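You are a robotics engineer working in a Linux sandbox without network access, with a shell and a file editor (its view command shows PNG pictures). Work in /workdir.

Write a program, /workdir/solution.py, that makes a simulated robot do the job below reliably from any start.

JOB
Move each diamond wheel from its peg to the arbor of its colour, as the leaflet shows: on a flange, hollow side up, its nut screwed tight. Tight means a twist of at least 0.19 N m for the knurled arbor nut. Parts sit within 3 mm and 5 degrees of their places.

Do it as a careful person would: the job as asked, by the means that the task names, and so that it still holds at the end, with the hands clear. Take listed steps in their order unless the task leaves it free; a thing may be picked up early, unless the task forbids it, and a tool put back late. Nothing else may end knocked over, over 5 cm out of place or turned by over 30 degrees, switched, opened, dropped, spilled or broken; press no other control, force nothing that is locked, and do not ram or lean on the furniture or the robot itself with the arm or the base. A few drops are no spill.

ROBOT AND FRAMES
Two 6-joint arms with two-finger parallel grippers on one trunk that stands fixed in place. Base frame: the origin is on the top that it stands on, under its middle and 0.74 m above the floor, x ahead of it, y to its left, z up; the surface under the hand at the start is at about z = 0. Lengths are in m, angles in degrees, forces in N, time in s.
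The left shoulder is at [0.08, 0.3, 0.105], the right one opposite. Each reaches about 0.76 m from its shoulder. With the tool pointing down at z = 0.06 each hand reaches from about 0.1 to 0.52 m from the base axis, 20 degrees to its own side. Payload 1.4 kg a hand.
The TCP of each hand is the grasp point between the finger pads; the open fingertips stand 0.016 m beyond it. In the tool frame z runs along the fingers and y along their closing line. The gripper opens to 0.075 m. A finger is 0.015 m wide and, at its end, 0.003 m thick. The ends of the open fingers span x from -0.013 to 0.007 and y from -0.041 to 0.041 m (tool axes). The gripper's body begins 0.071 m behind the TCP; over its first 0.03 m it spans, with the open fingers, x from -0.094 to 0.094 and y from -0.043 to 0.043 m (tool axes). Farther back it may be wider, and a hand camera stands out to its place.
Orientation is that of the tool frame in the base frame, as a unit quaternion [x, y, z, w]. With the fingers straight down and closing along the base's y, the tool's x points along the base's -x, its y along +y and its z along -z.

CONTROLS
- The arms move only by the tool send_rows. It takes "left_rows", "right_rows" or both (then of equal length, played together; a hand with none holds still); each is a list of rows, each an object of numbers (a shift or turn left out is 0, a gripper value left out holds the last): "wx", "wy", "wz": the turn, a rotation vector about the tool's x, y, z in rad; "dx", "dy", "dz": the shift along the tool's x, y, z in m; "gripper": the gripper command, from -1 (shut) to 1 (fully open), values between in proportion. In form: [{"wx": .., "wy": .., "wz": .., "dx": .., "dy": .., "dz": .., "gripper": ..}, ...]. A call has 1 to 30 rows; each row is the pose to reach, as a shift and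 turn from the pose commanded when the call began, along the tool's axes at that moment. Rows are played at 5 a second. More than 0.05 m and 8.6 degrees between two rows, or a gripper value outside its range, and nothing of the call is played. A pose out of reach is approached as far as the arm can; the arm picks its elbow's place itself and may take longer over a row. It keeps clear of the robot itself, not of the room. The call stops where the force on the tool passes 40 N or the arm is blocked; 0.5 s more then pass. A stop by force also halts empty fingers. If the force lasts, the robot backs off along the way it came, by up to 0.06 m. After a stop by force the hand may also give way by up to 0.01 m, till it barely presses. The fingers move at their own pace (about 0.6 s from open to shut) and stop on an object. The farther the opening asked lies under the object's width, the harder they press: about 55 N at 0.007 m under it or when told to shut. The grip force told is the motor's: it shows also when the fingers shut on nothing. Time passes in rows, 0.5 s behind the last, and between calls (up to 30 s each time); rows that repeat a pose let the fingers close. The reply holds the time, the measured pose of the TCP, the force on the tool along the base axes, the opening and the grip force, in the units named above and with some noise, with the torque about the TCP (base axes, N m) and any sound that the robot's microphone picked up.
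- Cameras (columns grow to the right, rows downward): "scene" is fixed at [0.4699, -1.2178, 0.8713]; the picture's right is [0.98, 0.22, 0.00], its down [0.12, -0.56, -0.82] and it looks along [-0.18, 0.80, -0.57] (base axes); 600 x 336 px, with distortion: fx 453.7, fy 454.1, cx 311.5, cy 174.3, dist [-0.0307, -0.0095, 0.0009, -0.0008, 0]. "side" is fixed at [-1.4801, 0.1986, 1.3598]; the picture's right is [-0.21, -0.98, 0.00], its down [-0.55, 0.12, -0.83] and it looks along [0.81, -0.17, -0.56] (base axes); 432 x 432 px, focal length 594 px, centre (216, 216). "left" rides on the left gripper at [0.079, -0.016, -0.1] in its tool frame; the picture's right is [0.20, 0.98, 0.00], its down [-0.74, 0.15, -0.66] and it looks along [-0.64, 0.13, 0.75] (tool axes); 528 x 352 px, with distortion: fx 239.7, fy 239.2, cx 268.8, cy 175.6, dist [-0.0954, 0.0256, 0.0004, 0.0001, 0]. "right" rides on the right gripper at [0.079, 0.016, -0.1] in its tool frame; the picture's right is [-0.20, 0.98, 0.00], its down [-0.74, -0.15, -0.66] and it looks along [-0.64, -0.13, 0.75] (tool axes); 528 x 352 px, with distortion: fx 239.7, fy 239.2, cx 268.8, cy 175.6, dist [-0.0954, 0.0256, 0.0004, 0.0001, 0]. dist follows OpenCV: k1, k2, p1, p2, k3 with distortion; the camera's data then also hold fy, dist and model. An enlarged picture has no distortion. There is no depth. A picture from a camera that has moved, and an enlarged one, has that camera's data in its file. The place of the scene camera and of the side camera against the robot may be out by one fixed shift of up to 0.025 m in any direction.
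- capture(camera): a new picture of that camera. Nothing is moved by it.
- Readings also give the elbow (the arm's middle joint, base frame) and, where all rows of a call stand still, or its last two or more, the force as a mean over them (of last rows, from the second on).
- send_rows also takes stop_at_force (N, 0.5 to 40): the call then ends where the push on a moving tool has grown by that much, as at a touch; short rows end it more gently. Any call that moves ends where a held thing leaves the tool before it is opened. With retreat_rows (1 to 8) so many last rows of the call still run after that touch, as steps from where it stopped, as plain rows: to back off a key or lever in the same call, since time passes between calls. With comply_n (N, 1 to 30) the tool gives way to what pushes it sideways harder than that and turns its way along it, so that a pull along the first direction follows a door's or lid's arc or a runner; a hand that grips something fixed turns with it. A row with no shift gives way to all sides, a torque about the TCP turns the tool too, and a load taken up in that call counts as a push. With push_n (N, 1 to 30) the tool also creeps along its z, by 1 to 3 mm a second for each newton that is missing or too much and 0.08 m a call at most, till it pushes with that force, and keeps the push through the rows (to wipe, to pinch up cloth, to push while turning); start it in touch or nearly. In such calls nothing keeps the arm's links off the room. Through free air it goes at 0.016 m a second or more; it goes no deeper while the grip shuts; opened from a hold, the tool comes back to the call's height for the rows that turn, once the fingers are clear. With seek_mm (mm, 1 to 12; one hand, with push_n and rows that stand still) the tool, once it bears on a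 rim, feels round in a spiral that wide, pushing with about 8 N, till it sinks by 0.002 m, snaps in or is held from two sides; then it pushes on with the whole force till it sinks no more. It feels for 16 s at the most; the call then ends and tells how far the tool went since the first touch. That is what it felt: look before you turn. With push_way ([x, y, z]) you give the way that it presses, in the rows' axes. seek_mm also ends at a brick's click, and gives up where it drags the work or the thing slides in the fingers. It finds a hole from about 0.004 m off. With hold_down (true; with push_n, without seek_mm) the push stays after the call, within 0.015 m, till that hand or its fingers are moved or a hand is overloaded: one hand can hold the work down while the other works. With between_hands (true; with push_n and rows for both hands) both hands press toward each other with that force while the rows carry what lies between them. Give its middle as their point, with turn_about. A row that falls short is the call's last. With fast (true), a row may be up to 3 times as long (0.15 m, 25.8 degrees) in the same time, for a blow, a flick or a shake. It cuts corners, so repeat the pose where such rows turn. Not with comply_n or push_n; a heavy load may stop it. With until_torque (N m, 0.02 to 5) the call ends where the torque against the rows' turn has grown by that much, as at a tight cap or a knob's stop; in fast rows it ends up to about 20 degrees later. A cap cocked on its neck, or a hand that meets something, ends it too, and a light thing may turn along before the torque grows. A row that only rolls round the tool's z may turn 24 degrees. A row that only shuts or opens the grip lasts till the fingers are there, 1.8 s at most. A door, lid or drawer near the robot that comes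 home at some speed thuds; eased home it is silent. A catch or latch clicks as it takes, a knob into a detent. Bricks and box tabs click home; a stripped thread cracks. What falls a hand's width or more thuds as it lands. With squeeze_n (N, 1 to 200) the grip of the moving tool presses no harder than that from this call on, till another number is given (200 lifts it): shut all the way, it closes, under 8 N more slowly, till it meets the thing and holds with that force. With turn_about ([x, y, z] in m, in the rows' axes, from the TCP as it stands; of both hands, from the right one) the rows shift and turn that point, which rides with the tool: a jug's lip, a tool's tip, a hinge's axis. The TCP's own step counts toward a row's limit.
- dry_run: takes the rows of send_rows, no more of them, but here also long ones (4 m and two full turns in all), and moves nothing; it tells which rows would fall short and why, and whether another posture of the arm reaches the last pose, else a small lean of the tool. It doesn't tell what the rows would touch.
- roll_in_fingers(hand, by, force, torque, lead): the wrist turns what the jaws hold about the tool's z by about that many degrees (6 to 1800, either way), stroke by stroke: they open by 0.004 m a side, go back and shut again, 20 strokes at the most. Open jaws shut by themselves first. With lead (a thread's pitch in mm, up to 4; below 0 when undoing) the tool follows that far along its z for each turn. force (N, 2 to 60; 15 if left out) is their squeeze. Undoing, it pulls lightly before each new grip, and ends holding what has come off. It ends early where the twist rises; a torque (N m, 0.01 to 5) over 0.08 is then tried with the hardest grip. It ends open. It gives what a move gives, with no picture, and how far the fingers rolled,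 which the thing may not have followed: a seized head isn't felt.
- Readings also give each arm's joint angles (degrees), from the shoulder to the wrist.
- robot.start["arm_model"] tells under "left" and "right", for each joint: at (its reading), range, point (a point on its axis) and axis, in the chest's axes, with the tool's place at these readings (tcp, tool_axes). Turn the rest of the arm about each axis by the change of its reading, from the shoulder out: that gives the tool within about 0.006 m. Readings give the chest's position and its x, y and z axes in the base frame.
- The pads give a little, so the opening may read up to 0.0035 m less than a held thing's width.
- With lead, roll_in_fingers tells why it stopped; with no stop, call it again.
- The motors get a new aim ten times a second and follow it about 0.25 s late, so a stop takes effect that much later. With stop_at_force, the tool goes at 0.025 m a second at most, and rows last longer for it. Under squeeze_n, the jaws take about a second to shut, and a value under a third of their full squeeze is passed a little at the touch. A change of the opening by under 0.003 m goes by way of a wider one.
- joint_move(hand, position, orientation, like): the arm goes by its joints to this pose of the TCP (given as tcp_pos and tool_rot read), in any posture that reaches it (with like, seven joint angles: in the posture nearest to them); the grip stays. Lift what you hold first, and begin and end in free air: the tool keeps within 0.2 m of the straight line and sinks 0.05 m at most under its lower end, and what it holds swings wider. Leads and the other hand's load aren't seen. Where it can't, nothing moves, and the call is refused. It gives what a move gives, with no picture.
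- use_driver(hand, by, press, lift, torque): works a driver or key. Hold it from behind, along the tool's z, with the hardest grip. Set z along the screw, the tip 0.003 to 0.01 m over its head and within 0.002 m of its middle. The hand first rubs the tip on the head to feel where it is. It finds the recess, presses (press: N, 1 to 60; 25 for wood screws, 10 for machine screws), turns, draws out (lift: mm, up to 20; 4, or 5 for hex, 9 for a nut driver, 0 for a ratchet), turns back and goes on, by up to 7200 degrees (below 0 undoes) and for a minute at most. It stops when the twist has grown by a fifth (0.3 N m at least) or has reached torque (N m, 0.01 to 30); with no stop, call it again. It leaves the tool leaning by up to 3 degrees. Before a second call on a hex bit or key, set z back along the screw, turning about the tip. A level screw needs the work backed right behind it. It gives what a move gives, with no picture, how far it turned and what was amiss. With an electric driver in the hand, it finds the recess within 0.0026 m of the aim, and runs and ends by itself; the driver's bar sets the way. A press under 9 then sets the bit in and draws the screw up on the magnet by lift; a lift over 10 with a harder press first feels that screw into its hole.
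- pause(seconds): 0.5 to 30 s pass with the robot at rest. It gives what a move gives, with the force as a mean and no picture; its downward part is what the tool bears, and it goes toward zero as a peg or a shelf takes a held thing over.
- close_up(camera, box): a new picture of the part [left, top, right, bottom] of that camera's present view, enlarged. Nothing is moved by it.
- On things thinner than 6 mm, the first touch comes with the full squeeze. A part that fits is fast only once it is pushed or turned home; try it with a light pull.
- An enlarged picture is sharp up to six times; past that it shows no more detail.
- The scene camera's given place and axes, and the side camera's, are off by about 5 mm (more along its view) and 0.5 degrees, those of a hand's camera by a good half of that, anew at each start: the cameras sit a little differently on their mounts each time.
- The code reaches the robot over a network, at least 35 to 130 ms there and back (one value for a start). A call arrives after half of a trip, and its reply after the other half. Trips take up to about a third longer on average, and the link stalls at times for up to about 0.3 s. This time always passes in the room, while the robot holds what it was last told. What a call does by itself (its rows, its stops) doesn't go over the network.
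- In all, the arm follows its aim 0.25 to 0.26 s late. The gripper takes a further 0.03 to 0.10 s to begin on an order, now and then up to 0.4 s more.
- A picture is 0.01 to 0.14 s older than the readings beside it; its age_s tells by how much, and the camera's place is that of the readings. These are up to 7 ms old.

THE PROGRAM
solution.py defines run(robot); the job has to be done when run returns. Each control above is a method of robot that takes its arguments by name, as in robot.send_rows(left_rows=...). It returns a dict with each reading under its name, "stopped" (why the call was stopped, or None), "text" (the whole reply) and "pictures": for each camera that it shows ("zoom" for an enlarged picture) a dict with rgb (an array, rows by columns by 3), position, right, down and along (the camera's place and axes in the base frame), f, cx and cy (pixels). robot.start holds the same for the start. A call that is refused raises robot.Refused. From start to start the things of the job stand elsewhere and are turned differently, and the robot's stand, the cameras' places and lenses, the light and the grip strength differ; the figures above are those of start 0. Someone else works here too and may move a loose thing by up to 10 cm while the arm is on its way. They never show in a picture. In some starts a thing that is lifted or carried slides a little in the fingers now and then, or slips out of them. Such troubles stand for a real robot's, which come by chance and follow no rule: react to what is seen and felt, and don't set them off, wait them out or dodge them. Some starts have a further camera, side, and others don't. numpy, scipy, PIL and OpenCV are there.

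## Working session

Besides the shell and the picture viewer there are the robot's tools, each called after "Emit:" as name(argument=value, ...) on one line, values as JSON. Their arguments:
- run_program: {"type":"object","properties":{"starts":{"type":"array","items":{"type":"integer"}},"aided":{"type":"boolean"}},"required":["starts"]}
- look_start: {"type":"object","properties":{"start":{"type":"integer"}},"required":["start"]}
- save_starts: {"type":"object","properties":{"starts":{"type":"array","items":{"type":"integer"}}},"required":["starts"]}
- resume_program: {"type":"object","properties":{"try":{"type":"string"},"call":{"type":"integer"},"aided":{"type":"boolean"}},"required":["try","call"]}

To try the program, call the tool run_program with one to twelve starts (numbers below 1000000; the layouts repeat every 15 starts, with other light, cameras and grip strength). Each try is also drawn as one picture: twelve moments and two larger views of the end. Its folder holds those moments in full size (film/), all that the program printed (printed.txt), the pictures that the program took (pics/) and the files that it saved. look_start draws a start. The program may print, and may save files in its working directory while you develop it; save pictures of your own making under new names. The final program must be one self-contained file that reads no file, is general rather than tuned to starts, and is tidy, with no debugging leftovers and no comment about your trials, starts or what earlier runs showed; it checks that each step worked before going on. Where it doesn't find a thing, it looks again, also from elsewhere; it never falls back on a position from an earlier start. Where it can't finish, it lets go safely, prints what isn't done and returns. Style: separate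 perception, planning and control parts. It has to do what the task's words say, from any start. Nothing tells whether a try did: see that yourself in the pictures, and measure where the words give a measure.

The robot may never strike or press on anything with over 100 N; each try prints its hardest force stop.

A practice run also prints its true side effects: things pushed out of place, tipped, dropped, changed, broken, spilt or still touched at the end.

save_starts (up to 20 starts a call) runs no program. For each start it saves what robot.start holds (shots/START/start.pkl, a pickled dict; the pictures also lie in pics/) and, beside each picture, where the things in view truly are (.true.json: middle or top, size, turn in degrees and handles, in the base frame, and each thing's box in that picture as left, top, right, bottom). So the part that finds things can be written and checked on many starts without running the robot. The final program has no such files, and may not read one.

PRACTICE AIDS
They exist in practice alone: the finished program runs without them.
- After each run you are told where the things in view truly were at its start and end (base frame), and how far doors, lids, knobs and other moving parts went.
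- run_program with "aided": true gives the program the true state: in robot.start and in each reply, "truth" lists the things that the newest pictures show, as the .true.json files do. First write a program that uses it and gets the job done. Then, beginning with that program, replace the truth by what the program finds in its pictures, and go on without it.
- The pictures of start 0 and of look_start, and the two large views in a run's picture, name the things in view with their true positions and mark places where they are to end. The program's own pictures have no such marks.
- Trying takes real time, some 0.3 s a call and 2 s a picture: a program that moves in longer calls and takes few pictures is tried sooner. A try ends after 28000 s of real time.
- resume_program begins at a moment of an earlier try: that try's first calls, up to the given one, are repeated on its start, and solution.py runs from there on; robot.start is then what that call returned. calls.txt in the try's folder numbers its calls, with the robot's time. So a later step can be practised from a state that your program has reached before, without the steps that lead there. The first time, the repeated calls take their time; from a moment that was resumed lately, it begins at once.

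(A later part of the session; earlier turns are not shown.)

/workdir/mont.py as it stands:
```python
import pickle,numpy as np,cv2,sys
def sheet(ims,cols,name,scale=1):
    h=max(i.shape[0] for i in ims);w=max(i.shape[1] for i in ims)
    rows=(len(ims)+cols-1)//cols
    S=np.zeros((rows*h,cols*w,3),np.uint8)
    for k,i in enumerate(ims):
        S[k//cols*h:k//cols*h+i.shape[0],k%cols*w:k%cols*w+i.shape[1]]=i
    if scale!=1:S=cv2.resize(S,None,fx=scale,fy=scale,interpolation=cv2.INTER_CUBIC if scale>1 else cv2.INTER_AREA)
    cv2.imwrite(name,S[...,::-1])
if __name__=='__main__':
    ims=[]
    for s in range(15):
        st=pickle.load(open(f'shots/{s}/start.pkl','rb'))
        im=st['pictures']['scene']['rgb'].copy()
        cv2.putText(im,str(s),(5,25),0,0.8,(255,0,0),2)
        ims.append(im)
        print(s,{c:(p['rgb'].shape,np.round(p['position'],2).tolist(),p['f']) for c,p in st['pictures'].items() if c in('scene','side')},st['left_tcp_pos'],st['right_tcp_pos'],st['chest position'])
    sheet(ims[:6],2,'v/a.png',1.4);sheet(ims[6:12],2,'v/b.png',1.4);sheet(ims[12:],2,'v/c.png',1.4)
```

Emit:
run_program(starts=[13], aided=true)

```text
start 13: the program ran to its end; ended at 1 s after 13 calls; force stops 0; side effects: none; picture: runs/002_start13/film.png
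truly, at the start (base frame, m): backing flange middle [0.15, 0.049, 0.007], turned -106.0 degrees; green diamond wheel middle [0.449, -0.053, 0.038], turned -45.0 degrees; backing flange middle [0.229, -0.236, 0.007], turned -172.0 degrees; red diamond wheel middle [0.54, -0.144, 0.038], turned -44.0 degrees; backing flange middle [0.264, 0.127, 0.007], turned -139.0 degrees; blue diamond wheel middle [0.357, 0.039, 0.038], turned -45.0 degrees; knurled arbor nut middle [0.427, -0.373, 0.022], turned -38.0 degrees; knurled arbor nut middle [0.518, -0.365, 0.022], turned -60.0 degrees; knurled arbor nut middle [0.634, -0.28, 0.022], turned 27.0 degrees; clamp disc middle [0.679, -0.445, 0.013], turned -5.0 degrees; wheel magazine leaflet middle [0.572, 0.087, 0.133], turned -43.0 degrees; grinding segment middle [0.73, -0.578, 0.049], turned 45.0 degrees; grinding segment middle [0.758, -0.55, 0.049], turned 45.0 degrees
truly, at the end (base frame, m): backing flange middle [0.15, 0.049, 0.007], turned -106.0 degrees; green diamond wheel middle [0.449, -0.053, 0.038], turned -45.0 degrees; backing flange middle [0.229, -0.236, 0.007], turned -172.0 degrees; red diamond wheel middle [0.54, -0.144, 0.038], turned -44.0 degrees; backing flange middle [0.264, 0.127, 0.007], turned -139.0 degrees; blue diamond wheel middle [0.357, 0.039, 0.038], turned -45.0 degrees; knurled arbor nut middle [0.427, -0.373, 0.022], turned -38.0 degrees; knurled arbor nut middle [0.518, -0.365, 0.022], turned -60.0 degrees; knurled arbor nut middle [0.634, -0.28, 0.022], turned 27.0 degrees; clamp disc middle [0.679, -0.445, 0.013], turned -5.0 degrees; wheel magazine leaflet middle [0.572, 0.087, 0.133], turned -43.0 degrees; grinding segment middle [0.73, -0.578, 0.049], turned 45.0 degrees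; grinding segment middle [0.758, -0.55, 0.049], turned 45.0 degrees
has an f, cx and cy of its own {'position': array([-0.3399,  0.1801,  0.7114]), 'right': array([-0.5147, -0.8573,  0.    ]), 'down': array([-0.5495,  0.3299, -0.7676]), 'along': array([ 0.6581, -0.3951, -0.6409]), 'f': 1871.2, 'cx': 1052.5, 'cy': 59.5, 'age_s': 0.061} (332, 600, 3) ['zoom']
4.13 times; it has an f, cx and cy of its own {'position': array([-0.3399,  0.1801,  0.7114]), 'right': array([-0.5147, -0.8573,  0.    ]), 'down': array([-0.5495,  0.3299, -0.7676]), 'along': array([ 0.6581, -0.3951, -0.6409]), 'f': 1875.2, 'cx': 865.9, 'cy': 225.6, 'age_s': 0.101} (332, 600, 3) ['zoom']
4.13 times; it has an f, cx and cy of its own {'position': array([-0.3399,  0.1801,  0.7114]), 'right': array([-0.5147, -0.8573,  0.    ]), 'down': array([-0.5495,  0.3299, -0.7676]), 'along': array([ 0.6581, -0.3951, -0.6409]), 'f': 1875.2, 'cx': 762.0, 'cy': -64.8, 'age_s': 0.095} (332, 600, 3) ['zoom']
4.14 times; it has an f, cx and cy of its own {'position': array([-0.3399,  0.1801,  0.7114]), 'right': array([-0.5147, -0.8573,  0.    ]), 'down': array([-0.5495,  0.3299, -0.7676]), 'along': array([ 0.6581, -0.3951, -0.6409]), 'f': 1879.2, 'cx': 513.5, 'cy': -106.5, 'age_s': 0.089} (332, 600, 3) ['zoom']
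4.14 times; it has an f, cx and cy of its own {'position': array([-0.3399,  0.1801,  0.7114]), 'right': array([-0.5147, -0.8573,  0.    ]), 'down': array([-0.5495,  0.3299, -0.7676]), 'along': array([ 0.6581, -0.3951, -0.6409]), 'f': 1879.2, 'cx': 575.7, 'cy': 225.4, 'age_s': 0.082} (332, 600, 3) ['zoom']
8.23 times; it has an f, cx and cy of its own {'position': array([-0.3399,  0.1801,  0.7114]), 'right': array([-0.5147, -0.8573,  0.    ]), 'down': array([-0.5495,  0.3299, -0.7676]), 'along': array([ 0.6581, -0.3951, -0.6409]), 'f': 3734.4, 'cx': 1469.1, 'cy': -665.4, 'age_s': 0.056} (332, 600, 3) ['zoom']
8.23 times; it has an f, cx and cy of its own {'position': array([-0.3399,  0.1801,  0.7114]), 'right': array([-0.5147, -0.8573,  0.    ]), 'down': array([-0.5495,  0.3299, -0.7676]), 'along': array([ 0.6581, -0.3951, -0.6409]), 'f': 3734.4, 'cx': 972.7, 'cy': -870.5, 'age_s': 0.05} (332, 600, 3) ['zoom']
8.28 times; it has an f, cx and cy of its own {'position': array([-0.3399,  0.1801,  0.7114]), 'right': array([-0.5147, -0.8573,  0.    ]), 'down': array([-0.5495,  0.3299, -0.7676]), 'along': array([ 0.6581, -0.3951, -0.6409]), 'f': 3758.5, 'cx': 644.0, 'cy': 615.7, 'age_s': 0.043} (332, 600, 3) ['zoom']
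taken ['stopped', 'text', 'taken', 'truth', 'pictures']
```

```bash
cd /workdir; ls -R runs/002_start13; head -c 3000 runs/002_start13/printed.txt; cat runs/002_start13/calls.txt; python3 -c "
from mont import *
import glob
fs=sorted(glob.glob('runs/002_start13/pics/*zoom*.png'))
print(fs)
sheet([cv2.imread(f)[...,::-1] for f in fs],3,'v/a.png')"
```

```text
runs/002_start13:
calls.txt
film
film.png
pics
printed.txt
solution.py

runs/002_start13/film:
00_0s.png
01_0s.png
02_0s.png
03_0s.png
04_0s.png
05_0s.png
06_1s.png
07_1s.png
08_1s.png
09_1s.png
10_1s.png
11_1s.png

runs/002_start13/pics:
000_left.json
000_left.png
000_right.json
000_right.png
000_scene.json
000_scene.png
000_side.json
000_side.png
001_zoom.json
001_zoom.png
002_zoom.json
002_zoom.png
003_zoom.json
003_zoom.png
004_zoom.json
004_zoom.png
005_zoom.json
005_zoom.png
006_zoom.json
006_zoom.png
007_zoom.json
007_zoom.png
008_zoom.json
008_zoom.png
009_zoom.json
009_zoom.png
010_zoom.json
010_zoom.png
011_zoom.json
011_zoom.png
012_zoom.json
012_zoom.png
013_right.json
013_right.png
['Refused', 'start']
[{'name': 'backing flange', 'centre': [0.15, 0.049, 0.007], 'size': [0.05, 0.05, 0.014], 'yaw': -106.0, 'tilt': 0, 'foot_top_z': [0.0, 0.014]}, {'name': 'green diamond wheel', 'centre': [0.449, -0.053, 0.038], 'size': [0.075, 0.075, 0.028], 'yaw': -45.0, 'tilt': 0, 'foot_top_z': [0.024, 0.052]}, {'name': 'backing flange', 'centre': [0.229, -0.236, 0.007], 'size': [0.05, 0.05, 0.014], 'yaw': -172.0, 'tilt': 0, 'foot_top_z': [0.0, 0.014]}, {'name': 'red diamond wheel', 'centre': [0.54, -0.144, 0.038], 'size': [0.075, 0.075, 0.028], 'yaw': -44.0, 'tilt': 0, 'foot_top_z': [0.024, 0.052]}, {'name': 'backing flange', 'centre': [0.264, 0.127, 0.007], 'size': [0.05, 0.05, 0.014], 'yaw': -139.0, 'tilt': 0, 'foot_top_z':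 [0.0, 0.014]}, {'name': 'blue diamond wheel', 'centre': [0.357, 0.039, 0.038], 'size': [0.075, 0.075, 0.028], 'yaw': -45.0, 'tilt': 0, 'foot_top_z': [0.024, 0.052]}, {'name': 'knurled arbor nut', 'centre': [0.427, -0.373, 0.022], 'size': [0.038, 0.038, 0.044], 'yaw': -38.0, 'tilt': 0, 'foot_top_z': [0.0, 0.044]}, {'name': 'knurled arbor nut', 'centre': [0.518, -0.365, 0.022], 'size': [0.038, 0.038, 0.044], 'yaw': -60.0, 'tilt': 0, 'foot_top_z': [0.0, 0.044]}, {'name': 'knurled arbor nut', 'centre': [0.634, -0.28, 0.022], 'size': [0.038, 0.038, 0.044], 'yaw': 27.0, 'tilt': 0, 'foot_top_z': [0.0, 0.044]}, {'name': 'clamp disc', 'centre': [0.679, -0.445, 0.013], 'size': [0.115, 0.115, 0.026], 'yaw': -5.0, 'tilt': 0, 'foot_top_z': [0.0, 0.026]}, {'name': 'wheel magazine leaflet', 'centre': [0.572, 0.087, 0.133], 'size': [0.42, 0.193, 0.265], 'yaw': -43.0, 'tilt': 0, 'foot_top_z': [0.0, 0.265]}, {'name': 'grinding segment', 'centre': [0.73, -0.578, 0.049], 'size': [0.018, 0.05, 0.085], 'yaw': 45.0, 'tilt': 0, 'foot_top_z': [0.006, 0.091]}, {'name': 'grinding segment', 'centre': [0.758, -0.55, 0.049], 'size': [0.018, 0.05, 0.085], 'yaw': 45.0, 'tilt': 0, 'foot_top_z': [0.006, 0.091]}]
1.48 times; it has an f, cx and cy of its own {'position': array([-0.3399,  0.1801,  0.7114]), 'right': array([-0.5147, -0.8573,  0.    ]), 'down': array([-0.5495,  0.3299, -0.7676]), 'along': array([ 0.6581, -0.3951, -0.6409]), 'f': 673.7, 'cx': 483.1, 'cy': 203.0, 'age_s': 0.04} (332, 600, 3) ['zoom']
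4.10 times; it has an f, cx and cy of its own {'position': array([-0.3399,  0.1801,  0.7114]), 'right': array([-0.5147, -0.8573,  0.    ]), 'down': array([-0.5495,  0.3299, -0.7676]), 'along': array([ 0.6581, -0.3951, -0.6409]), 'f': 1861.2, 'cx': 1258.0, 'cy': 184.5, 'age_s': 0.1} (332, 600, 3) ['zoom']
4.12 times; it has an f, cx and cy of its own {'position': array([-0.3399,  0.1801,  0.7114]), 'right': array([-0.5147, -0.8573,  0.    ]), 'down': array([-0.5495,  0.3299, -0.7676]), 'along': array([ 0.6581, -0.3951, -0.6409]), 'f': 1869.2, 'cx': 1093.9, 'cy': 267.3, 'age_s': 0.084} (332, 600, 3) ['zoom']
4.10 times; it has an f, cx and cy of its own {'position': array([-0.3399,  0.1801,  0.7114]), 'right': array([-0.5147, -0.8573,  0.    ]), '1 0.1 s close_up
2 0.1 s close_up
3 0.2 s close_up
4 0.2 s close_up
5 0.3 s close_up
6 0.3 s close_up
7 0.4 s close_up
8 0.4 s close_up
9 0.5 s close_up
10 0.5 s close_up
11 0.6 s close_up
12 0.7 s close_up
13 0.7 s capture
['runs/002_start13/pics/001_zoom.png', 'runs/002_start13/pics/002_zoom.png', 'runs/002_start13/pics/003_zoom.png', 'runs/002_start13/pics/004_zoom.png', 'runs/002_start13/pics/005_zoom.png', 'runs/002_start13/pics/006_zoom.png', 'runs/002_start13/pics/007_zoom.png', 'runs/002_start13/pics/008_zoom.png', 'runs/002_start13/pics/009_zoom.png', 'runs/002_start13/pics/010_zoom.png', 'runs/002_start13/pics/011_zoom.png', 'runs/002_start13/pics/012_zoom.png']
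```

View /workdir/v/a.png

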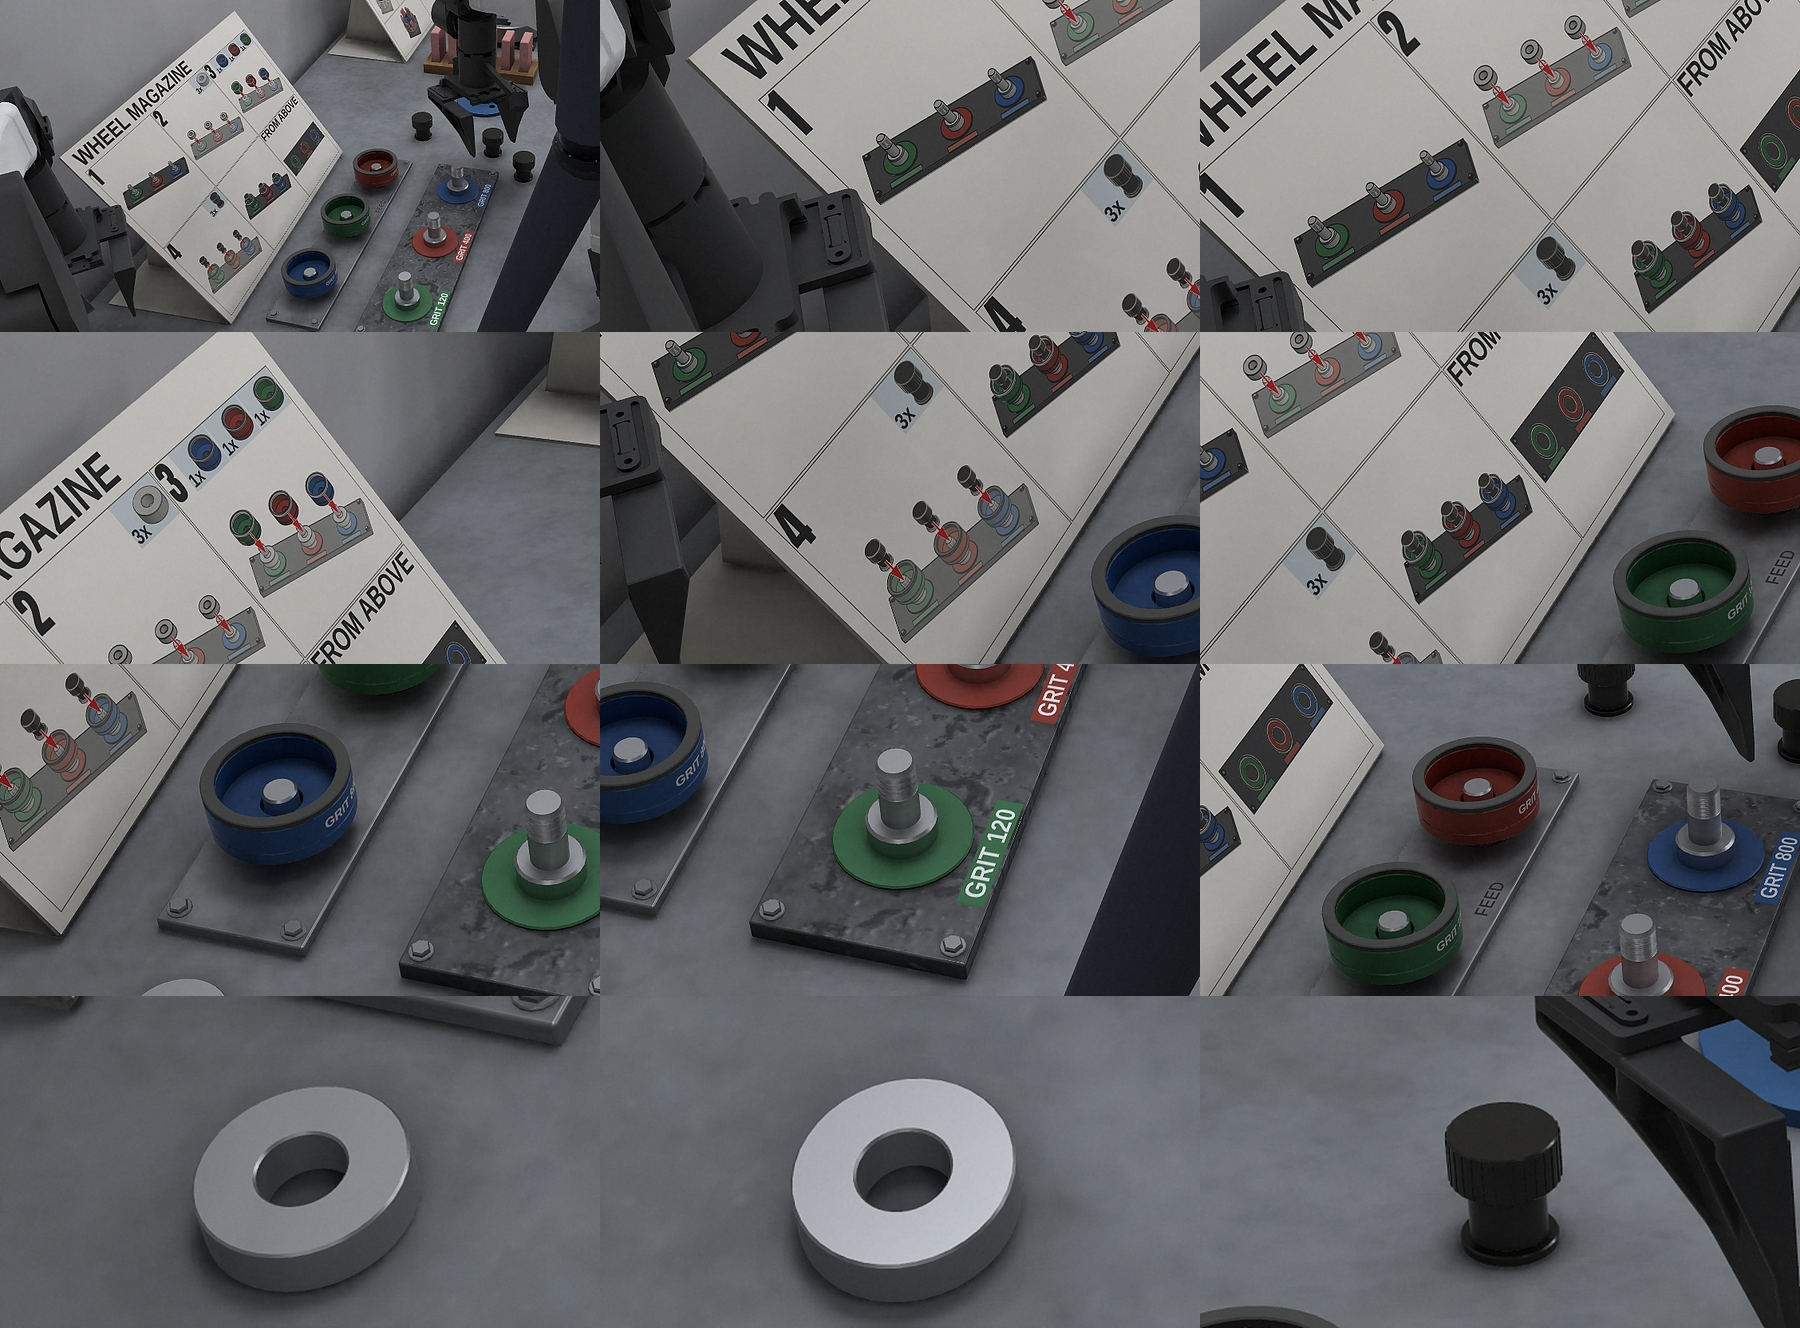

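```bash
cd /workdir; cat > kin0.py <<'E'
import pickle,numpy as np
from scipy.spatial.transform import Rotation as Ro
np.set_printoptions(precision=4,suppress=True,linewidth=150)
for s in [0,6]:
  st=pickle.load(open(f'shots/{s}/start.pkl','rb'))
  for h in ['left','right']:
    m=st['arm_model'][h]
    at=np.radians(m['at']);P=np.array(m['point']);A=np.array(m['axis'])
    q=np.radians([0,0,0,90,90,90,0])
    R=np.eye(3);t=np.zeros(3)
    print(h, np.array(m['tcp'])+st['chest position']-st[h+'_tcp_pos'])
    for i in range(7):
        if not A[i].any(): continue
        print(i,R@P[i]+t+[0,0,.105],R@A[i])
        r=Ro.from_rotvec(A[i]/np.linalg.norm(A[i])*(q[i]-at[i])).as_matrix()
        t=t+R@(P[i]-r@P[i]);R=R@r
    print('tcp',R@m['tcp']+t+[0,0,.105]);print((R@np.array(m['tool_axes']).T).T)
E
python3 kin0.py
cat > solution.py <<'E'
import numpy as np, pickle, time, os
def run(robot):
    print(os.getcwd())
    t=time.time()
    r=robot.send_rows(right_rows=[dict(dz=-0.02*i) for i in range(1,4)])
    print(time.time()-t, r['text'], list(r.keys()), type(r), type(r['pictures']), list(r['pictures']))
    t=time.time()
    r=robot.capture(camera='right');print(time.time()-t, r['taken']);t=time.time()
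    r=robot.close_up(camera='right',box=[200,50,350,150]);print(time.time()-t, r['pictures']['zoom']['rgb'].shape);t=time.time()
    r=robot.pause(seconds=0.5);print(time.time()-t, r['right_tcp_pos'],r['time']);t=time.time()
    r=robot.dry_run(right_rows=[dict(dx=-0.3)]);print(time.time()-t,r)
E
```

```text
left [-0.0001 -0.0001  0.0004]
0 [0.06   0.3    0.0641] [ 0.  0. -1.]
1 [0.08  0.3   0.105] [-0.0001  1.      0.    ]
3 [0.08   0.2999 0.369 ] [-0.0001  1.      0.    ]
4 [0.325  0.3    0.4291] [-0.0001  1.     -0.    ]
5 [0.3645 0.3    0.355 ] [ 1. -0.  0.]
6 [0.325  0.3    0.3198] [-0.0001  0.0001  1.    ]
tcp [0.281  0.3    0.1888]
[[-1.     -0.0001 -0.0001]
 [-0.0001  1.     -0.0001]
 [ 0.0001 -0.0001 -1.    ]]
right [-0.0003  0.      0.0002]
0 [ 0.06   -0.3     0.0641] [0. 0. 1.]
1 [ 0.08  -0.3    0.105] [0.0001 1.     0.    ]
3 [ 0.08   -0.2999  0.369 ] [0.0001 1.     0.    ]
4 [ 0.325 -0.3    0.429] [0.0001 1.     0.    ]
5 [ 0.3645 -0.3     0.3551] [-1.      0.      0.0001]
6 [ 0.325  -0.3     0.3198] [-0. -0. -1.]
tcp [ 0.281  -0.3     0.1887]
[[-1.      0.0001  0.    ]
 [ 0.0001  1.      0.    ]
 [-0.     -0.     -1.    ]]
left [-0.0001 -0.0001  0.0001]
0 [0.06   0.3    0.0641] [ 0.  0. -1.]
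1 [0.08  0.3   0.105] [0.0001 1.     0.    ]
3 [0.08  0.3   0.369] [ 0.0001  1.     -0.    ]
4 [0.325 0.3   0.429] [ 0.0001  1.     -0.    ]
5 [0.3645 0.2999 0.355 ] [ 1.     -0.0001  0.0002]
6 [0.325  0.3    0.3197] [-0.0001 -0.      1.    ]
tcp [0.281  0.3    0.1887]
[[-1.      0.0001 -0.0002]
 [ 0.0001  1.      0.    ]
 [ 0.0001  0.     -1.    ]]
right [0.0001 0.0002 0.    ]
0 [ 0.06   -0.3     0.0641] [0. 0. 1.]
1 [ 0.08  -0.3    0.105] [-0.  1.  0.]
3 [ 0.08   -0.2999  0.369 ] [-0.  1.  0.]
4 [ 0.325  -0.3     0.4291] [-0.  1.  0.]
5 [ 0.3645 -0.3     0.355 ] [-1.     -0.0001 -0.0001]
6 [ 0.325  -0.2999  0.3197] [ 0. -0. -1.]
tcp [ 0.2809 -0.3     0.1887]
[[-1.     -0.     -0.0001]
 [-0.      1.0001 -0.    ]
 [ 0.     -0.     -1.    ]]
```

Emit:
run_program(starts=[13])

```text
start 13: the program ran to its end; ended at 2 s after 5 calls; force stops 0; side effects: none; picture: runs/003_start13/film.png
truly, at the start (base frame, m): backing flange middle [0.15, 0.049, 0.007], turned -106.0 degrees; green diamond wheel middle [0.449, -0.053, 0.038], turned -45.0 degrees; backing flange middle [0.229, -0.236, 0.007], turned -172.0 degrees; red diamond wheel middle [0.54, -0.144, 0.038], turned -44.0 degrees; backing flange middle [0.264, 0.127, 0.007], turned -139.0 degrees; blue diamond wheel middle [0.357, 0.039, 0.038], turned -45.0 degrees; knurled arbor nut middle [0.427, -0.373, 0.022], turned -38.0 degrees; knurled arbor nut middle [0.518, -0.365, 0.022], turned -60.0 degrees; knurled arbor nut middle [0.634, -0.28, 0.022], turned 27.0 degrees; clamp disc middle [0.679, -0.445, 0.013], turned -5.0 degrees; wheel magazine leaflet middle [0.572, 0.087, 0.133], turned -43.0 degrees; grinding segment middle [0.73, -0.578, 0.049], turned 45.0 degrees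; grinding segment middle [0.758, -0.55, 0.049], turned 45.0 degrees
truly, at the end (base frame, m): backing flange middle [0.15, 0.049, 0.007], turned -106.0 degrees; green diamond wheel middle [0.449, -0.053, 0.038], turned -45.0 degrees; backing flange middle [0.229, -0.236, 0.007], turned -172.0 degrees; red diamond wheel middle [0.54, -0.144, 0.038], turned -44.0 degrees; backing flange middle [0.264, 0.127, 0.007], turned -139.0 degrees; blue diamond wheel middle [0.357, 0.039, 0.038], turned -45.0 degrees; knurled arbor nut middle [0.427, -0.373, 0.022], turned -38.0 degrees; knurled arbor nut middle [0.518, -0.365, 0.022], turned -60.0 degrees; knurled arbor nut middle [0.634, -0.28, 0.022], turned 27.0 degrees; wheel magazine leaflet middle [0.572, 0.087, 0.133], turned -43.0 degrees; clamp disc middle [0.679, -0.445, 0.013], turned -5.0 degrees; grinding segment middle [0.73, -0.578, 0.049], turned 45.0 degrees
/workdir/runs/003_start13
0.5504331588745117 time: 1.0
left_tcp_pos: [0.3053, 0.2934, 0.1448]
left_tool_rot: [-0.004, 1.0, -0.009, -0.004]
left_force: [-0.4, 0.2, 0.3]
left_moment: [0.0, 0.03, 0.05]
left_gripper_width: 0.075
left_grasp_force: 0.2
left_joint angles: [0.7, 4.3, 0.0, 95.8, 80.4, 89.0, 1.1]
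left_elbow: [0.1, 0.2989, 0.3682]
right_tcp_pos: [0.4034, -0.2929, 0.1517]
right_tool_rot: [0.004, 1.0, 0.01, 0.013]
right_force: [-7.4, 0.0, -4.6]
right_moment: [-0.01, -0.11, -0.03]
right_gripper_width: 0.075
right_grasp_force: 0.1
right_joint angles: [0.5, 25.5, 0.0, 66.8, 86.1, 88.9, 1.0]
right_elbow: [0.1941, -0.2989, 0.3428]
right hand out of reach, approached as far as the arm can: row 2 (row 2: joint 4 at its end (1 is at the shoulder); short by 0.009 m and 0.0 degrees)
right joints allow a turn about the tool's z of: [120.0, -120.0]
chest position: [0.0001, 0.0001, 0.1049]
chest axes: [[1.0, 0.0, 0.0], [0.0, 1.0, 0.0], [0.0, 0.0, 1.0]] ['stopped', 'text', 'time', 'left_tcp_pos', 'left_tool_rot', 'left_force', 'left_moment', 'left_gripper_width', 'left_grasp_force', 'left_joint angles', 'left_elbow', 'right_tcp_pos', 'right_tool_rot', 'right_force', 'right_moment', 'right_gripper_width', 'right_grasp_force', 'right_joint angles', 'right_elbow', 'right hand out of reach, approached as far as the arm can', "right joints allow a turn about the tool's z of", 'chest position', 'chest axes', 'pictures'] <class 'dict'> <class 'dict'> []
0.8054108619689941 
0.5472333431243896 (354, 528, 3)
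0.5119068622589111 [0.4014, -0.2932, 0.1523] 2.1
0.1930830478668213 {'stopped': None, 'text': 'right hand would fall short: row 1 (row 1: joint 4 at its end (1 is at the shoulder); short by 0.295 m and 0.0 degrees; no clear posture reaches the last pose from here)', 'right hand would fall short': 'row 1 (row 1: joint 4 at its end (1 is at the shoulder); short by 0.295 m and 0.0 degrees; no clear posture reaches the last pose from here)', 'pictures': {}}
```

```bash
cd /workdir; mkdir -p dev; cat > dev/base.py <<'E'
import numpy as np, cv2, pickle
from scipy.spatial.transform import Rotation as Ro
np.set_printoptions(precision=4,suppress=True,linewidth=170)
BASE={'left':np.array([0.06,0.3,0]),'right':np.array([0.06,-0.3,0])}
def Rx(a):c,s=np.cos(a),np.sin(a);return np.array([[1,0,0],[0,c,-s],[0,s,c]])
def Ry(a):c,s=np.cos(a),np.sin(a);return np.array([[c,0,s],[0,1,0],[-s,0,c]])
def Rz(a):c,s=np.cos(a),np.sin(a);return np.array([[c,-s,0],[s,c,0],[0,0,1]])
def T(R=np.eye(3),p=(0,0,0)):
    M=np.eye(4);M[:3,:3]=R;M[:3,3]=p;return M
inv=np.linalg.inv
def rv(R):return Ro.from_matrix(R[:3,:3]).as_rotvec()
def ex(v):return Ro.from_rotvec(v).as_matrix()
LO=np.radians([-148,-88,2,-88,-88,-118]);HI=np.radians([148,118,175,88,88,118])
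def frames(h,q):
    F=[T(Rz(q[0]),BASE[h])]
    F.append(F[-1]@T(Ry(q[1]),(0.02,0,0.105)))
    F.append(F[-1]@T(Ry(q[2]),(0,0,0.264)))
    F.append(F[-1]@T(Ry(q[3]),(-0.06,0,0.245)))
    F.append(F[-1]@T(Rx(q[4]),(0,0,0.074)))
    F.append(F[-1]@T(Rz(q[5])))
    F.append(F[-1]@T(p=(0.044,0,0.1663)))
    return F
def fk(h,q):return frames(h,q)[-1]
def ik(h,M):
    W=M[:3,3]-M[:3,:3]@[0.044,0,0.1663]-BASE[h]
    q0=np.arctan2(W[1],W[0]);R=Rz(-q0)@M[:3,:3];z=R[:,2]
    q4=-np.arcsin(np.clip(z[1],-1,1));pitch=np.arctan2(z[0],z[2])%(2*np.pi)
    Q=(Ry(pitch)@Rx(q4)).T@R;q5=np.arctan2(Q[1,0],Q[0,0])
    r=np.hypot(W[0],W[1])-0.02-0.074*np.sin(pitch);u=W[2]-0.105-0.074*np.cos(pitch)
    a,b=0.264,np.hypot(.06,.245)
    c=(r*r+u*u-a*a-b*b)/(2*a*b)
    if abs(c)>1:return None
    e=np.arccos(c);q1=np.arctan2(r,u)-np.arctan2(b*np.sin(e),a+b*c);q2=e+np.arctan2(.06,.245)
    return np.array([q0,q1,q2,pitch-q1-q2,q4,q5])
def ok(q,m=0):return q is not None and (q>=LO+np.radians(m)).all() and (q<=HI-np.radians(m)).all()
def readq(h,r):
    a=np.array(r[h+'_joint angles']);q=np.array([a[0],a[1],a[3],a[4],a[5]-90,a[6]])
    if h=='left':q*=[-1,1,1,1,-1,-1]
    return np.radians(q)
def like(h,q):
    a=np.degrees(q)*([-1,1,1,1,-1,-1] if h=='left' else 1)
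    return [float(x) for x in (a[0],a[1],0,a[2],a[3],a[4]+90,a[5])]
def readT(h,r):return T(Ro.from_quat(r[h+'_tool_rot']).as_matrix(),r[h+'_tcp_pos'])
def down(yaw,tilt=0,side=0):
    return Rz(yaw)@Ry(np.pi-tilt)@Rx(side)
def camT(p):return T(Ro.from_matrix(np.array([p['right'],p['down'],p['along']]).T).as_matrix(),p['position'])
def row(A,B,**k):
    D=inv(A)@B;w=rv(D)
    return dict(dx=D[0,3],dy=D[1,3],dz=D[2,3],wx=w[0],wy=w[1],wz=w[2],**k)
def jmove(robot,h,q):
    M=fk(h,q)
    return robot.joint_move(hand=h,position=M[:3,3].tolist(),orientation=Ro.from_matrix(M[:3,:3]).as_quat().tolist(),like=like(h,q))
def project(p,C,X):
    Y=(np.asarray(X)-C[:3,3])@C[:3,:3]
    x,y=Y[...,0]/Y[...,2],Y[...,1]/Y[...,2]
    if 'dist' in p:
        k1,k2,p1,p2,k3=p['dist'];r2=x*x+y*y;g=1+r2*(k1+r2*(k2+r2*k3))
        x,y=x*g+2*p1*x*y+p2*(r2+2*x*x),y*g+p1*(r2+2*y*y)+2*p2*x*y
    return np.stack([p['f']*x+p['cx']-.5,p.get('fy',p['f'])*y+p['cy']-.5],-1)
def sheet(ims,cols,name,scale=1):
    h=max(i.shape[0] for i in ims);w=max(i.shape[1] for i in ims)
    rows=(len(ims)+cols-1)//cols
    S=np.zeros((rows*h,cols*w,3),np.uint8)
    for k,i in enumerate(ims):
        if i.ndim==2:i=np.dstack([i]*3)
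        S[k//cols*h:k//cols*h+i.shape[0],k%cols*w:k%cols*w+i.shape[1]]=i
    if scale!=1:S=cv2.resize(S,None,fx=scale,fy=scale,interpolation=cv2.INTER_CUBIC if scale>1 else cv2.INTER_AREA)
    cv2.imwrite(name,S[...,::-1])
E
cat > t.py <<'E'
import sys;sys.path.insert(0,'dev')
from base import *
for s in range(0,15,2):
    st=pickle.load(open(f'shots/{s}/start.pkl','rb'))
    for h in BASE:
        q=readq(h,st);M=readT(h,st);p=st['pictures'][h]
        D=inv(M)@camT(p)
        print(s,h,np.degrees(ik(h,M)-q).round(2),(fk(h,q)-M)[:3,3],D[:3,3],np.degrees(rv(D)).round(1),p['f'],p['cx'],p['cy'],p['dist'],p['rgb'].shape)
E
python3 t.py
cat > solution.py <<'E'
import sys;sys.path.insert(0,'/workdir/dev')
from base import *
def run(robot):
    h='right';log=[]
    rng=np.random.default_rng(0)
    q=ik(h,T(down(0.3),(0.33,-0.2,0.13)))
    r=jmove(robot,h,q);print(r['text'])
    def rec(tag,r):
        qm=ik(h,readT(h,r));log.append((tag,q.copy(),r));print(tag,r['time'],np.degrees(qm).round(2),np.degrees(qm-q).round(2),r[h+'_force'],r[h+'_moment'])
    rec('j',r)
    for i in range(3):rec('p',robot.pause(seconds=1))
    for sg in [1]*6+[-1]*12+[1]*6:
        q2=q+np.radians(0.4)*sg*np.array([1,-1,1,-1,1,1])
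        r=robot.send_rows(right_rows=[row(fk(h,q),fk(h,q2))]);q=q2;rec('s%+d'%sg,r)
    rec('p',robot.pause(seconds=5))
    for sg in [1,-1,-1,1]:
        q2=q+np.radians(3)*sg*np.array([1,-1,1,-1,1,1])
        r=robot.send_rows(right_rows=[row(fk(h,q),fk(h,q2))]);q=q2;rec('S%+d'%sg,r)
        rec('p',robot.pause(seconds=0.5))
    pickle.dump(log,open('log.pkl','wb'))
E
```

```text
0 left [-0.01  0.03 -0.01 -0.07 -0.09 -0.1 ] [-0.0004 -0.0001 -0.    ] [ 0.0783 -0.0161 -0.1007] [-34.3 -27.9  74.8] 239.7 268.8 175.6 [-0.0954  0.0256  0.0004  0.0001  0.    ] (352, 528, 3)
0 right [ 0.02  0.05 -0.02  0.03 -0.02 -0.04] [ 0.     -0.0001  0.0002] [ 0.0782  0.016  -0.0998] [-29.5 -36.1  96.9] 239.7 268.8 175.6 [-0.0954  0.0256  0.0004  0.0001  0.    ] (352, 528, 3)
2 left [ 0.06 -0.05  0.   -0.04  0.07  0.02] [-0.0002 -0.     -0.0002] [ 0.0788 -0.0162 -0.1006] [-34.3 -27.9  74.8] 239.7 268.8 175.6 [-0.0954  0.0256  0.0004  0.0001  0.    ] (352, 528, 3)
2 right [ 0.05 -0.03 -0.02  0.06  0.09 -0.1 ] [ 0.0002  0.     -0.0003] [ 0.0784  0.0173 -0.0995] [-29.5 -36.3  96.9] 239.7 268.8 175.6 [-0.0954  0.0256  0.0004  0.0001  0.    ] (352, 528, 3)
4 left [ 0.08  0.07 -0.03  0.01  0.1   0.12] [-0.0001 -0.0001  0.0001] [ 0.0788 -0.0163 -0.1007] [-34.3 -27.9  74.6] 239.7 268.8 175.6 [-0.0954  0.0256  0.0004  0.0001  0.    ] (352, 528, 3)
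4 right [-0.08  0.16 -0.19  0.07 -0.07  0.07] [-0.0005  0.0002  0.0001] [ 0.0783  0.0164 -0.0998] [-29.4 -36.3  96.7] 239.7 268.8 175.6 [-0.0954  0.0256  0.0004  0.0001  0.    ] (352, 528, 3)
6 left [ 0.01 -0.01  0.03  0.03 -0.12  0.06] [ 0.0002 -0.0005  0.    ] [ 0.0787 -0.0167 -0.1008] [-34.3 -27.9  74.5] 239.7 268.8 175.6 [-0.0954  0.0256  0.0004  0.0001  0.    ] (352, 528, 3)
6 right [-0.09 -0.08  0.01 -0.07 -0.05 -0.06] [ 0.0001  0.0003 -0.0002] [ 0.0788  0.0168 -0.0999] [-29.5 -36.1  96.7] 239.7 268.8 175.6 [-0.0954  0.0256  0.0004  0.0001  0.    ] (352, 528, 3)
8 left [-0.03 -0.13  0.14 -0.09 -0.03 -0.06] [0.0002 0.0001 0.0002] [ 0.078  -0.016  -0.1007] [-34.3 -27.8  74.8] 239.7 268.8 175.6 [-0.0954  0.0256  0.0004  0.0001  0.    ] (352, 528, 3)
8 right [-0.04 -0.12  0.13 -0.03 -0.03 -0.08] [ 0.0004  0.0002 -0.0002] [ 0.0776  0.0166 -0.0996] [-29.4 -36.1  96.9] 239.7 268.8 175.6 [-0.0954  0.0256  0.0004  0.0001  0.    ] (352, 528, 3)
10 left [ 0.02  0.05 -0.11  0.04 -0.02  0.05] [-0.0003 -0.0001 -0.0002] [ 0.0785 -0.0163 -0.101 ] [-34.3 -28.1  74.7] 239.7 268.8 175.6 [-0.0954  0.0256  0.0004  0.0001  0.    ] (352, 528, 3)
10 right [ 0.09 -0.06  0.   -0.02  0.05  0.06] [-0.     -0.0004 -0.0003] [ 0.0784  0.0153 -0.0995] [-29.5 -36.2  96.9] 239.7 268.8 175.6 [-0.0954  0.0256  0.0004  0.0001  0.    ] (352, 528, 3)
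12 left [ 0.07  0.03 -0.06  0.1   0.04  0.02] [ 0.0002 -0.0003 -0.0001] [ 0.0787 -0.0167 -0.1006] [-34.5 -28.   74.7] 239.7 268.8 175.6 [-0.0954  0.0256  0.0004  0.0001  0.    ] (352, 528, 3)
12 right [ 0.04  0.02 -0.02  0.03 -0.03 -0.11] [ 0.0001 -0.0002  0.    ] [ 0.0799  0.0163 -0.0998] [-29.5 -36.4  96.9] 239.7 268.8 175.6 [-0.0954  0.0256  0.0004  0.0001  0.    ] (352, 528, 3)
14 left [ 0.   -0.05  0.06 -0.04  0.07 -0.04] [0.0001 0.0002 0.    ] [ 0.0785 -0.0163 -0.1009] [-34.3 -27.9  74.7] 239.7 268.8 175.6 [-0.0954  0.0256  0.0004  0.0001  0.    ] (352, 528, 3)
14 right [-0.02 -0.03 -0.01  0.08 -0.02 -0.05] [ 0.0003  0.0001 -0.0003] [ 0.0794  0.0158 -0.0995] [-29.4 -36.3  96.9] 239.7 268.8 175.6 [-0.0954  0.0256  0.0004  0.0001  0.    ] (352, 528, 3)
```

Emit:
run_program(starts=[13])

```text
start 13: the program ran to its end; ended at 37 s after 37 calls; force stops 0; side effects: none; picture: runs/004_start13/film.png
truly, at the start (base frame, m): backing flange middle [0.15, 0.049, 0.007], turned -106.0 degrees; green diamond wheel middle [0.449, -0.053, 0.038], turned -45.0 degrees; backing flange middle [0.229, -0.236, 0.007], turned -172.0 degrees; red diamond wheel middle [0.54, -0.144, 0.038], turned -44.0 degrees; backing flange middle [0.264, 0.127, 0.007], turned -139.0 degrees; blue diamond wheel middle [0.357, 0.039, 0.038], turned -45.0 degrees; knurled arbor nut middle [0.427, -0.373, 0.022], turned -38.0 degrees; knurled arbor nut middle [0.518, -0.365, 0.022], turned -60.0 degrees; knurled arbor nut middle [0.634, -0.28, 0.022], turned 27.0 degrees; clamp disc middle [0.679, -0.445, 0.013], turned -5.0 degrees; wheel magazine leaflet middle [0.572, 0.087, 0.133], turned -43.0 degrees; grinding segment middle [0.73, -0.578, 0.049],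 turned 45.0 degrees; grinding segment middle [0.758, -0.55, 0.049], turned 45.0 degrees
truly, at the end (base frame, m): backing flange middle [0.15, 0.049, 0.007], turned -106.0 degrees; green diamond wheel middle [0.449, -0.053, 0.038], turned -45.0 degrees; backing flange middle [0.229, -0.236, 0.007], turned -172.0 degrees; red diamond wheel middle [0.54, -0.144, 0.038], turned -44.0 degrees; backing flange middle [0.264, 0.127, 0.007], turned -139.0 degrees; blue diamond wheel middle [0.357, 0.039, 0.038], turned -45.0 degrees; knurled arbor nut middle [0.427, -0.373, 0.022], turned -38.0 degrees; knurled arbor nut middle [0.518, -0.365, 0.022], turned -60.0 degrees; knurled arbor nut middle [0.634, -0.28, 0.022], turned 27.0 degrees; wheel magazine leaflet middle [0.572, 0.087, 0.133], turned -43.0 degrees; clamp disc middle [0.679, -0.445, 0.013], turned -5.0 degrees
.53] [-8.7, -1.2, -4.4] [-0.03, -0.11, -0.06]
s-1 16.5 [19.69 12.69 89.45 77.33  0.22  2.67] [ 0.58 -1.2   1.42 -1.57  1.02  0.75] [-8.1, -1.7, -3.8] [-0.03, -0.15, -0.04]
s-1 17.3 [19.46 13.11 89.15 77.62  0.02  2.78] [ 0.75 -1.17  1.53 -1.67  1.22  1.26] [-8.3, -1.6, -3.7] [-0.05, -0.15, -0.09]
s-1 18.0 [18.98 13.42 88.66 78.17 -0.51  2.07] [ 0.67 -1.26  1.43 -1.52  1.09  0.95] [-8.6, -1.1, -4.2] [-0.02, -0.15, -0.08]
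s-1 18.8 [18.52 13.73 88.31 78.46 -1.14  1.72] [ 0.61 -1.35  1.48 -1.63  0.86  1.  ] [-9.1, -1.3, -4.5] [-0.07, -0.16, -0.11]
s-1 19.5 [18.12 14.24 87.63 79.04 -1.44  1.2 ] [ 0.61 -1.24  1.2  -1.45  0.96  0.88] [-7.9, -0.4, -4.5] [-0.05, -0.16, -0.09]
s+1 20.3 [18.16 14.3  87.53 79.19 -1.45  1.24] [ 0.25 -0.78  0.71 -0.9   0.55  0.52] [-5.3, -1.1, -2.9] [-0.03, -0.14, -0.02]
s+1 21.1 [18.41 14.26 87.57 79.11 -1.32  1.26] [ 0.1  -0.42  0.34 -0.58  0.28  0.14] [-2.4, -1.0, -1.4] [-0.01, -0.06, 0.07]
s+1 21.8 [18.47 14.25 87.54 79.03 -1.31  1.32] [-0.24 -0.04 -0.09 -0.26 -0.11 -0.2 ] [1.9, 0.9, 1.5] [0.01, -0.03, 0.04]
s+1 22.6 [18.9  14.41 87.4  79.13 -1.22  1.51] [-0.21  0.52 -0.62  0.24 -0.42 -0.41] [2.7, 0.6, 2.0] [0.03, 0.0, 0.07]
s+1 23.3 [19.35 14.23 87.76 78.97 -1.11  1.63] [-0.15  0.75 -0.66  0.47 -0.71 -0.69] [5.5, 1.2, 3.6] [0.02, 0.03, 0.09]
s+1 24.1 [19.66 14.3  87.66 79.04 -0.89  2.16] [-0.25  1.22 -1.17  0.95 -0.89 -0.56] [6.7, 0.7, 4.0] [0.07, 0.1, 0.09]
p 29.6 [19.69 14.19 87.84 78.96 -0.89  2.19] [-0.22  1.11 -0.99  0.87 -0.89 -0.53] [6.9, 1.2, 3.3] [0.07, 0.12, 0.07]
S+1 30.4 [22.88 11.34 91.22 76.66  1.61  4.92] [-0.03  1.26 -0.61  1.56 -1.39 -0.8 ] [7.3, 2.4, 3.6] [-0.01, 0.14, 0.12]
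p 31.4 [22.85 11.32 91.2  76.23  2.09  5.33] [-0.06  1.23 -0.62  1.14 -0.91 -0.39] [7.7, 1.4, 2.4] [0.04, 0.17, 0.05]
S-1 32.2 [20.24 11.6  90.4  76.5   1.14  3.9 ] [ 0.33 -1.49  1.57 -1.6   1.14  1.18] [-8.2, -3.1, -4.5] [-0.01, -0.14, -0.09]
p 33.2 [20.24 12.12 90.08 76.71  0.93  3.66] [ 0.33 -0.97  1.25 -1.38  0.93  0.94] [-7.7, -1.9, -4.5] [-0.04, -0.19, -0.06]
S-1 34.0 [17.31 15.01 87.25 78.99 -1.59  0.97] [ 0.4  -1.07  1.43 -2.1   1.41  1.25] [-8.3, -2.3, -3.9] [-0.04, -0.18, -0.06]
p 35.0 [17.24 15.08 87.11 79.68 -2.15  0.41] [ 0.33 -1.    1.29 -1.41  0.85  0.69] [-7.0, -1.5, -4.2] [-0.05, -0.17, -0.04]
S+1 35.8 [19.49 15.04 87.63 79.42 -1.32  1.51] [-0.41  1.95 -1.19  1.33 -1.32 -1.21] [7.7, 1.9, 2.7] [0.0, 0.15, 0.08]
p 36.9 [19.48 15.03 87.64 79.43 -1.21  1.63] [-0.42  1.95 -1.18  1.34 -1.21 -1.09] [7.6, 2.0, 2.6] [0.05, 0.17, 0.09]
```

```bash
cd /workdir; sed -n 17,40p runs/004_start13/printed.txt | cut -c1-140
```

```text
right_elbow: [0.1391, -0.2711, 0.3611]
chest position: [0.0001, 0.0001, 0.1049]
chest axes: [[1.0, 0.0, 0.0], [0.0, 1.0, 0.0], [0.0, 0.0, 1.0]]
j 1.0 [20.18 14.05 87.5  79.85 -0.62  1.98] [ 0.27  0.97 -1.32  1.75 -0.62 -0.74] [5.8, 4.1, 4.0] [0.02, 0.11, 0.08]
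p 2.6 [20.21 14.07 87.75 79.46 -0.6   2.13] [ 0.3   0.99 -1.08  1.37 -0.6  -0.59] [6.0, 2.0, 3.1] [0.01, 0.13, 0.05]
p 4.1 [20.18 14.17 87.65 79.58 -0.63  2.1 ] [ 0.27  1.08 -1.18  1.49 -0.63 -0.62] [5.5, 2.2, 4.3] [0.0, 0.16, 0.08]
p 5.7 [20.15 14.13 87.71 79.55 -0.63  2.2 ] [ 0.25  1.05 -1.11  1.46 -0.63 -0.52] [6.1, 2.4, 3.6] [-0.03, 0.14, 0.1]
s+1 6.4 [20.43 13.99 88.56 79.02 -0.32  2.6 ] [ 0.12  1.31 -0.67  1.33 -0.72 -0.52] [7.0, 3.3, 2.4] [0.03, 0.16, 0.06]
s+1 7.2 [20.44 13.96 88.71 78.67 -0.27  2.6 ] [-0.27  1.68 -0.92  1.38 -1.07 -0.92] [7.5, 2.2, 2.6] [0.07, 0.15, 0.08]
s+1 7.9 [20.54 13.63 89.09 78.36  0.13  2.94] [-0.57  1.75 -0.93  1.47 -1.07 -0.98] [7.3, 1.3, 3.0] [0.06, 0.17, 0.1]
s+1 8.7 [20.89 13.34 89.45 78.14  0.5   3.52] [-0.62  1.86 -0.98  1.65 -1.1  -0.8 ] [6.4, 0.8, 2.0] [0.0, 0.14, 0.05]
s+1 9.5 [21.43 12.77 89.74 77.71  1.01  3.94] [-0.47  1.69 -1.08  1.62 -0.99 -0.78] [7.9, 2.6, 2.3] [0.04, 0.17, 0.05]
s+1 10.4 [21.75 11.99 90.65 76.73  1.32  4.14] [-0.56  1.3  -0.58  1.04 -1.08 -0.98] [8.2, 2.6, 3.3] [0.03, 0.17, 0.06]
s-1 11.2 [21.69 12.03 90.7  76.74  1.3   4.3 ] [-0.22  0.95 -0.12  0.65 -0.7  -0.41] [5.3, 2.2, 2.5] [0.02, 0.13, 0.0]
s-1 11.9 [21.55 11.99 90.77 76.71  1.3   4.3 ] [ 0.04  0.51  0.35  0.22 -0.3  -0.02] [4.3, 1.7, 0.3] [-0.01, 0.09, -0.05]
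s-1 12.7 [21.47 12.15 90.67 76.88  1.24  4.22] [ 0.36  0.26  0.64 -0.01  0.04  0.3 ] [-2.9, -0.3, -1.8] [0.01, 0.05, -0.01]
s-1 13.5 [21.27 12.15 90.62 77.04  1.22  4.24] [ 0.56 -0.14  0.99 -0.25  0.42  0.72] [-3.9, 0.6, -3.7] [0.02, -0.07, -0.05]
s-1 14.2 [20.69 12.08 90.7  77.    1.11  4.01] [ 0.38 -0.6   1.47 -0.69  0.71  0.89] [-5.8, -0.7, -3.5] [-0.05, -0.08, -0.08]
s-1 15.0 [20.36 12.13 90.03 76.99  1.    3.44] [ 0.45 -0.95  1.2  -1.1   1.    0.72] [-7.4, -1.3, -3.2] [-0.06, -0.12, -0.06]
s-1 15.7 [19.76 12.4  89.85 77.    0.38  2.85] [ 0.25 -1.08  1.43 -1.49  0.78  0.53] [-8.7, -1.2, -4.4] [-0.03, -0.11, -0.06]
s-1 16.5 [19.69 12.69 89.45 77.33  0.22  2.67] [ 0.58 -1.2   1.42 -1.57  1.02  0.75] [-8.1, -1.7, -3.8] [-0.03, -0.15, -0.04]
s-1 17.3 [19.46 13.11 89.15 77.62  0.02  2.78] [ 0.75 -1.17  1.53 -1.67  1.22  1.26] [-8.3, -1.6, -3.7] [-0.05, -0.15, -0.09]
s-1 18.0 [18.98 13.42 88.66 78.17 -0.51  2.07] [ 0.67 -1.26  1.43 -1.52  1.09  0.95] [-8.6, -1.1, -4.2] [-0.02, -0.15, -0.08]
s-1 18.8 [18.52 13.73 88.31 78.46 -1.14  1.72] [ 0.61 -1.35  1.48 -1.63  0.86  1.  ] [-9.1, -1.3, -4.5] [-0.07, -0.16, -0.11]
```

```bash
cd /workdir; cat > solution.py <<'E'
import sys;sys.path.insert(0,'/workdir/dev')
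from base import *
def run(robot):
    h='right';log=[]
    rng=np.random.default_rng(0)
    tr={t['name']:t for t in robot.start['truth']}
    S=T(Rz(np.radians(-45)),tr['green diamond wheel']['centre'][:2]+[0])
    cam=inv(readT(h,robot.start))@camT(robot.start['pictures'][h]);p0=robot.start['pictures'][h]
    pts=np.array([[u,v,z,1] for u in(-.13,0,.13) for v,z in((0,.05),(-.13,.01))])@S.T
    while len(log)<50:
        p=(S@[rng.uniform(-.2,.25),rng.uniform(-.27,-.06),rng.uniform(.12,.2),1])[:3]
        d=p-BASE[h];yaw=np.arctan2(d[1],d[0])
        M=T(down(yaw,np.radians(rng.uniform(-8,25)),np.radians(rng.uniform(-15,15)))@Rz(np.radians(rng.uniform(-110,110))),p)
        q=ik(h,M)
        if not ok(q,3) or np.hypot(*d[:2])<.13:continue
        C=M@cam;uv=project(p0,C,pts[:,:3]);front=(pts[:,:3]-C[:3,3])@C[:3,2]>0.05
        vis=front&(uv[:,0]>30)&(uv[:,0]<500)&(uv[:,1]>20)&(uv[:,1]<220)
        if vis.sum()<3:continue
        try:jmove(robot,h,q)
        except robot.Refused as e:print(e);continue
        r=robot.pause(seconds=0.5)
        log.append(dict(q=q,r=r,pic=robot.capture(camera=h)['pictures'][h]))
    pickle.dump((robot.start,log),open('log.pkl','wb'))
E
```

```text
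(no output)
```

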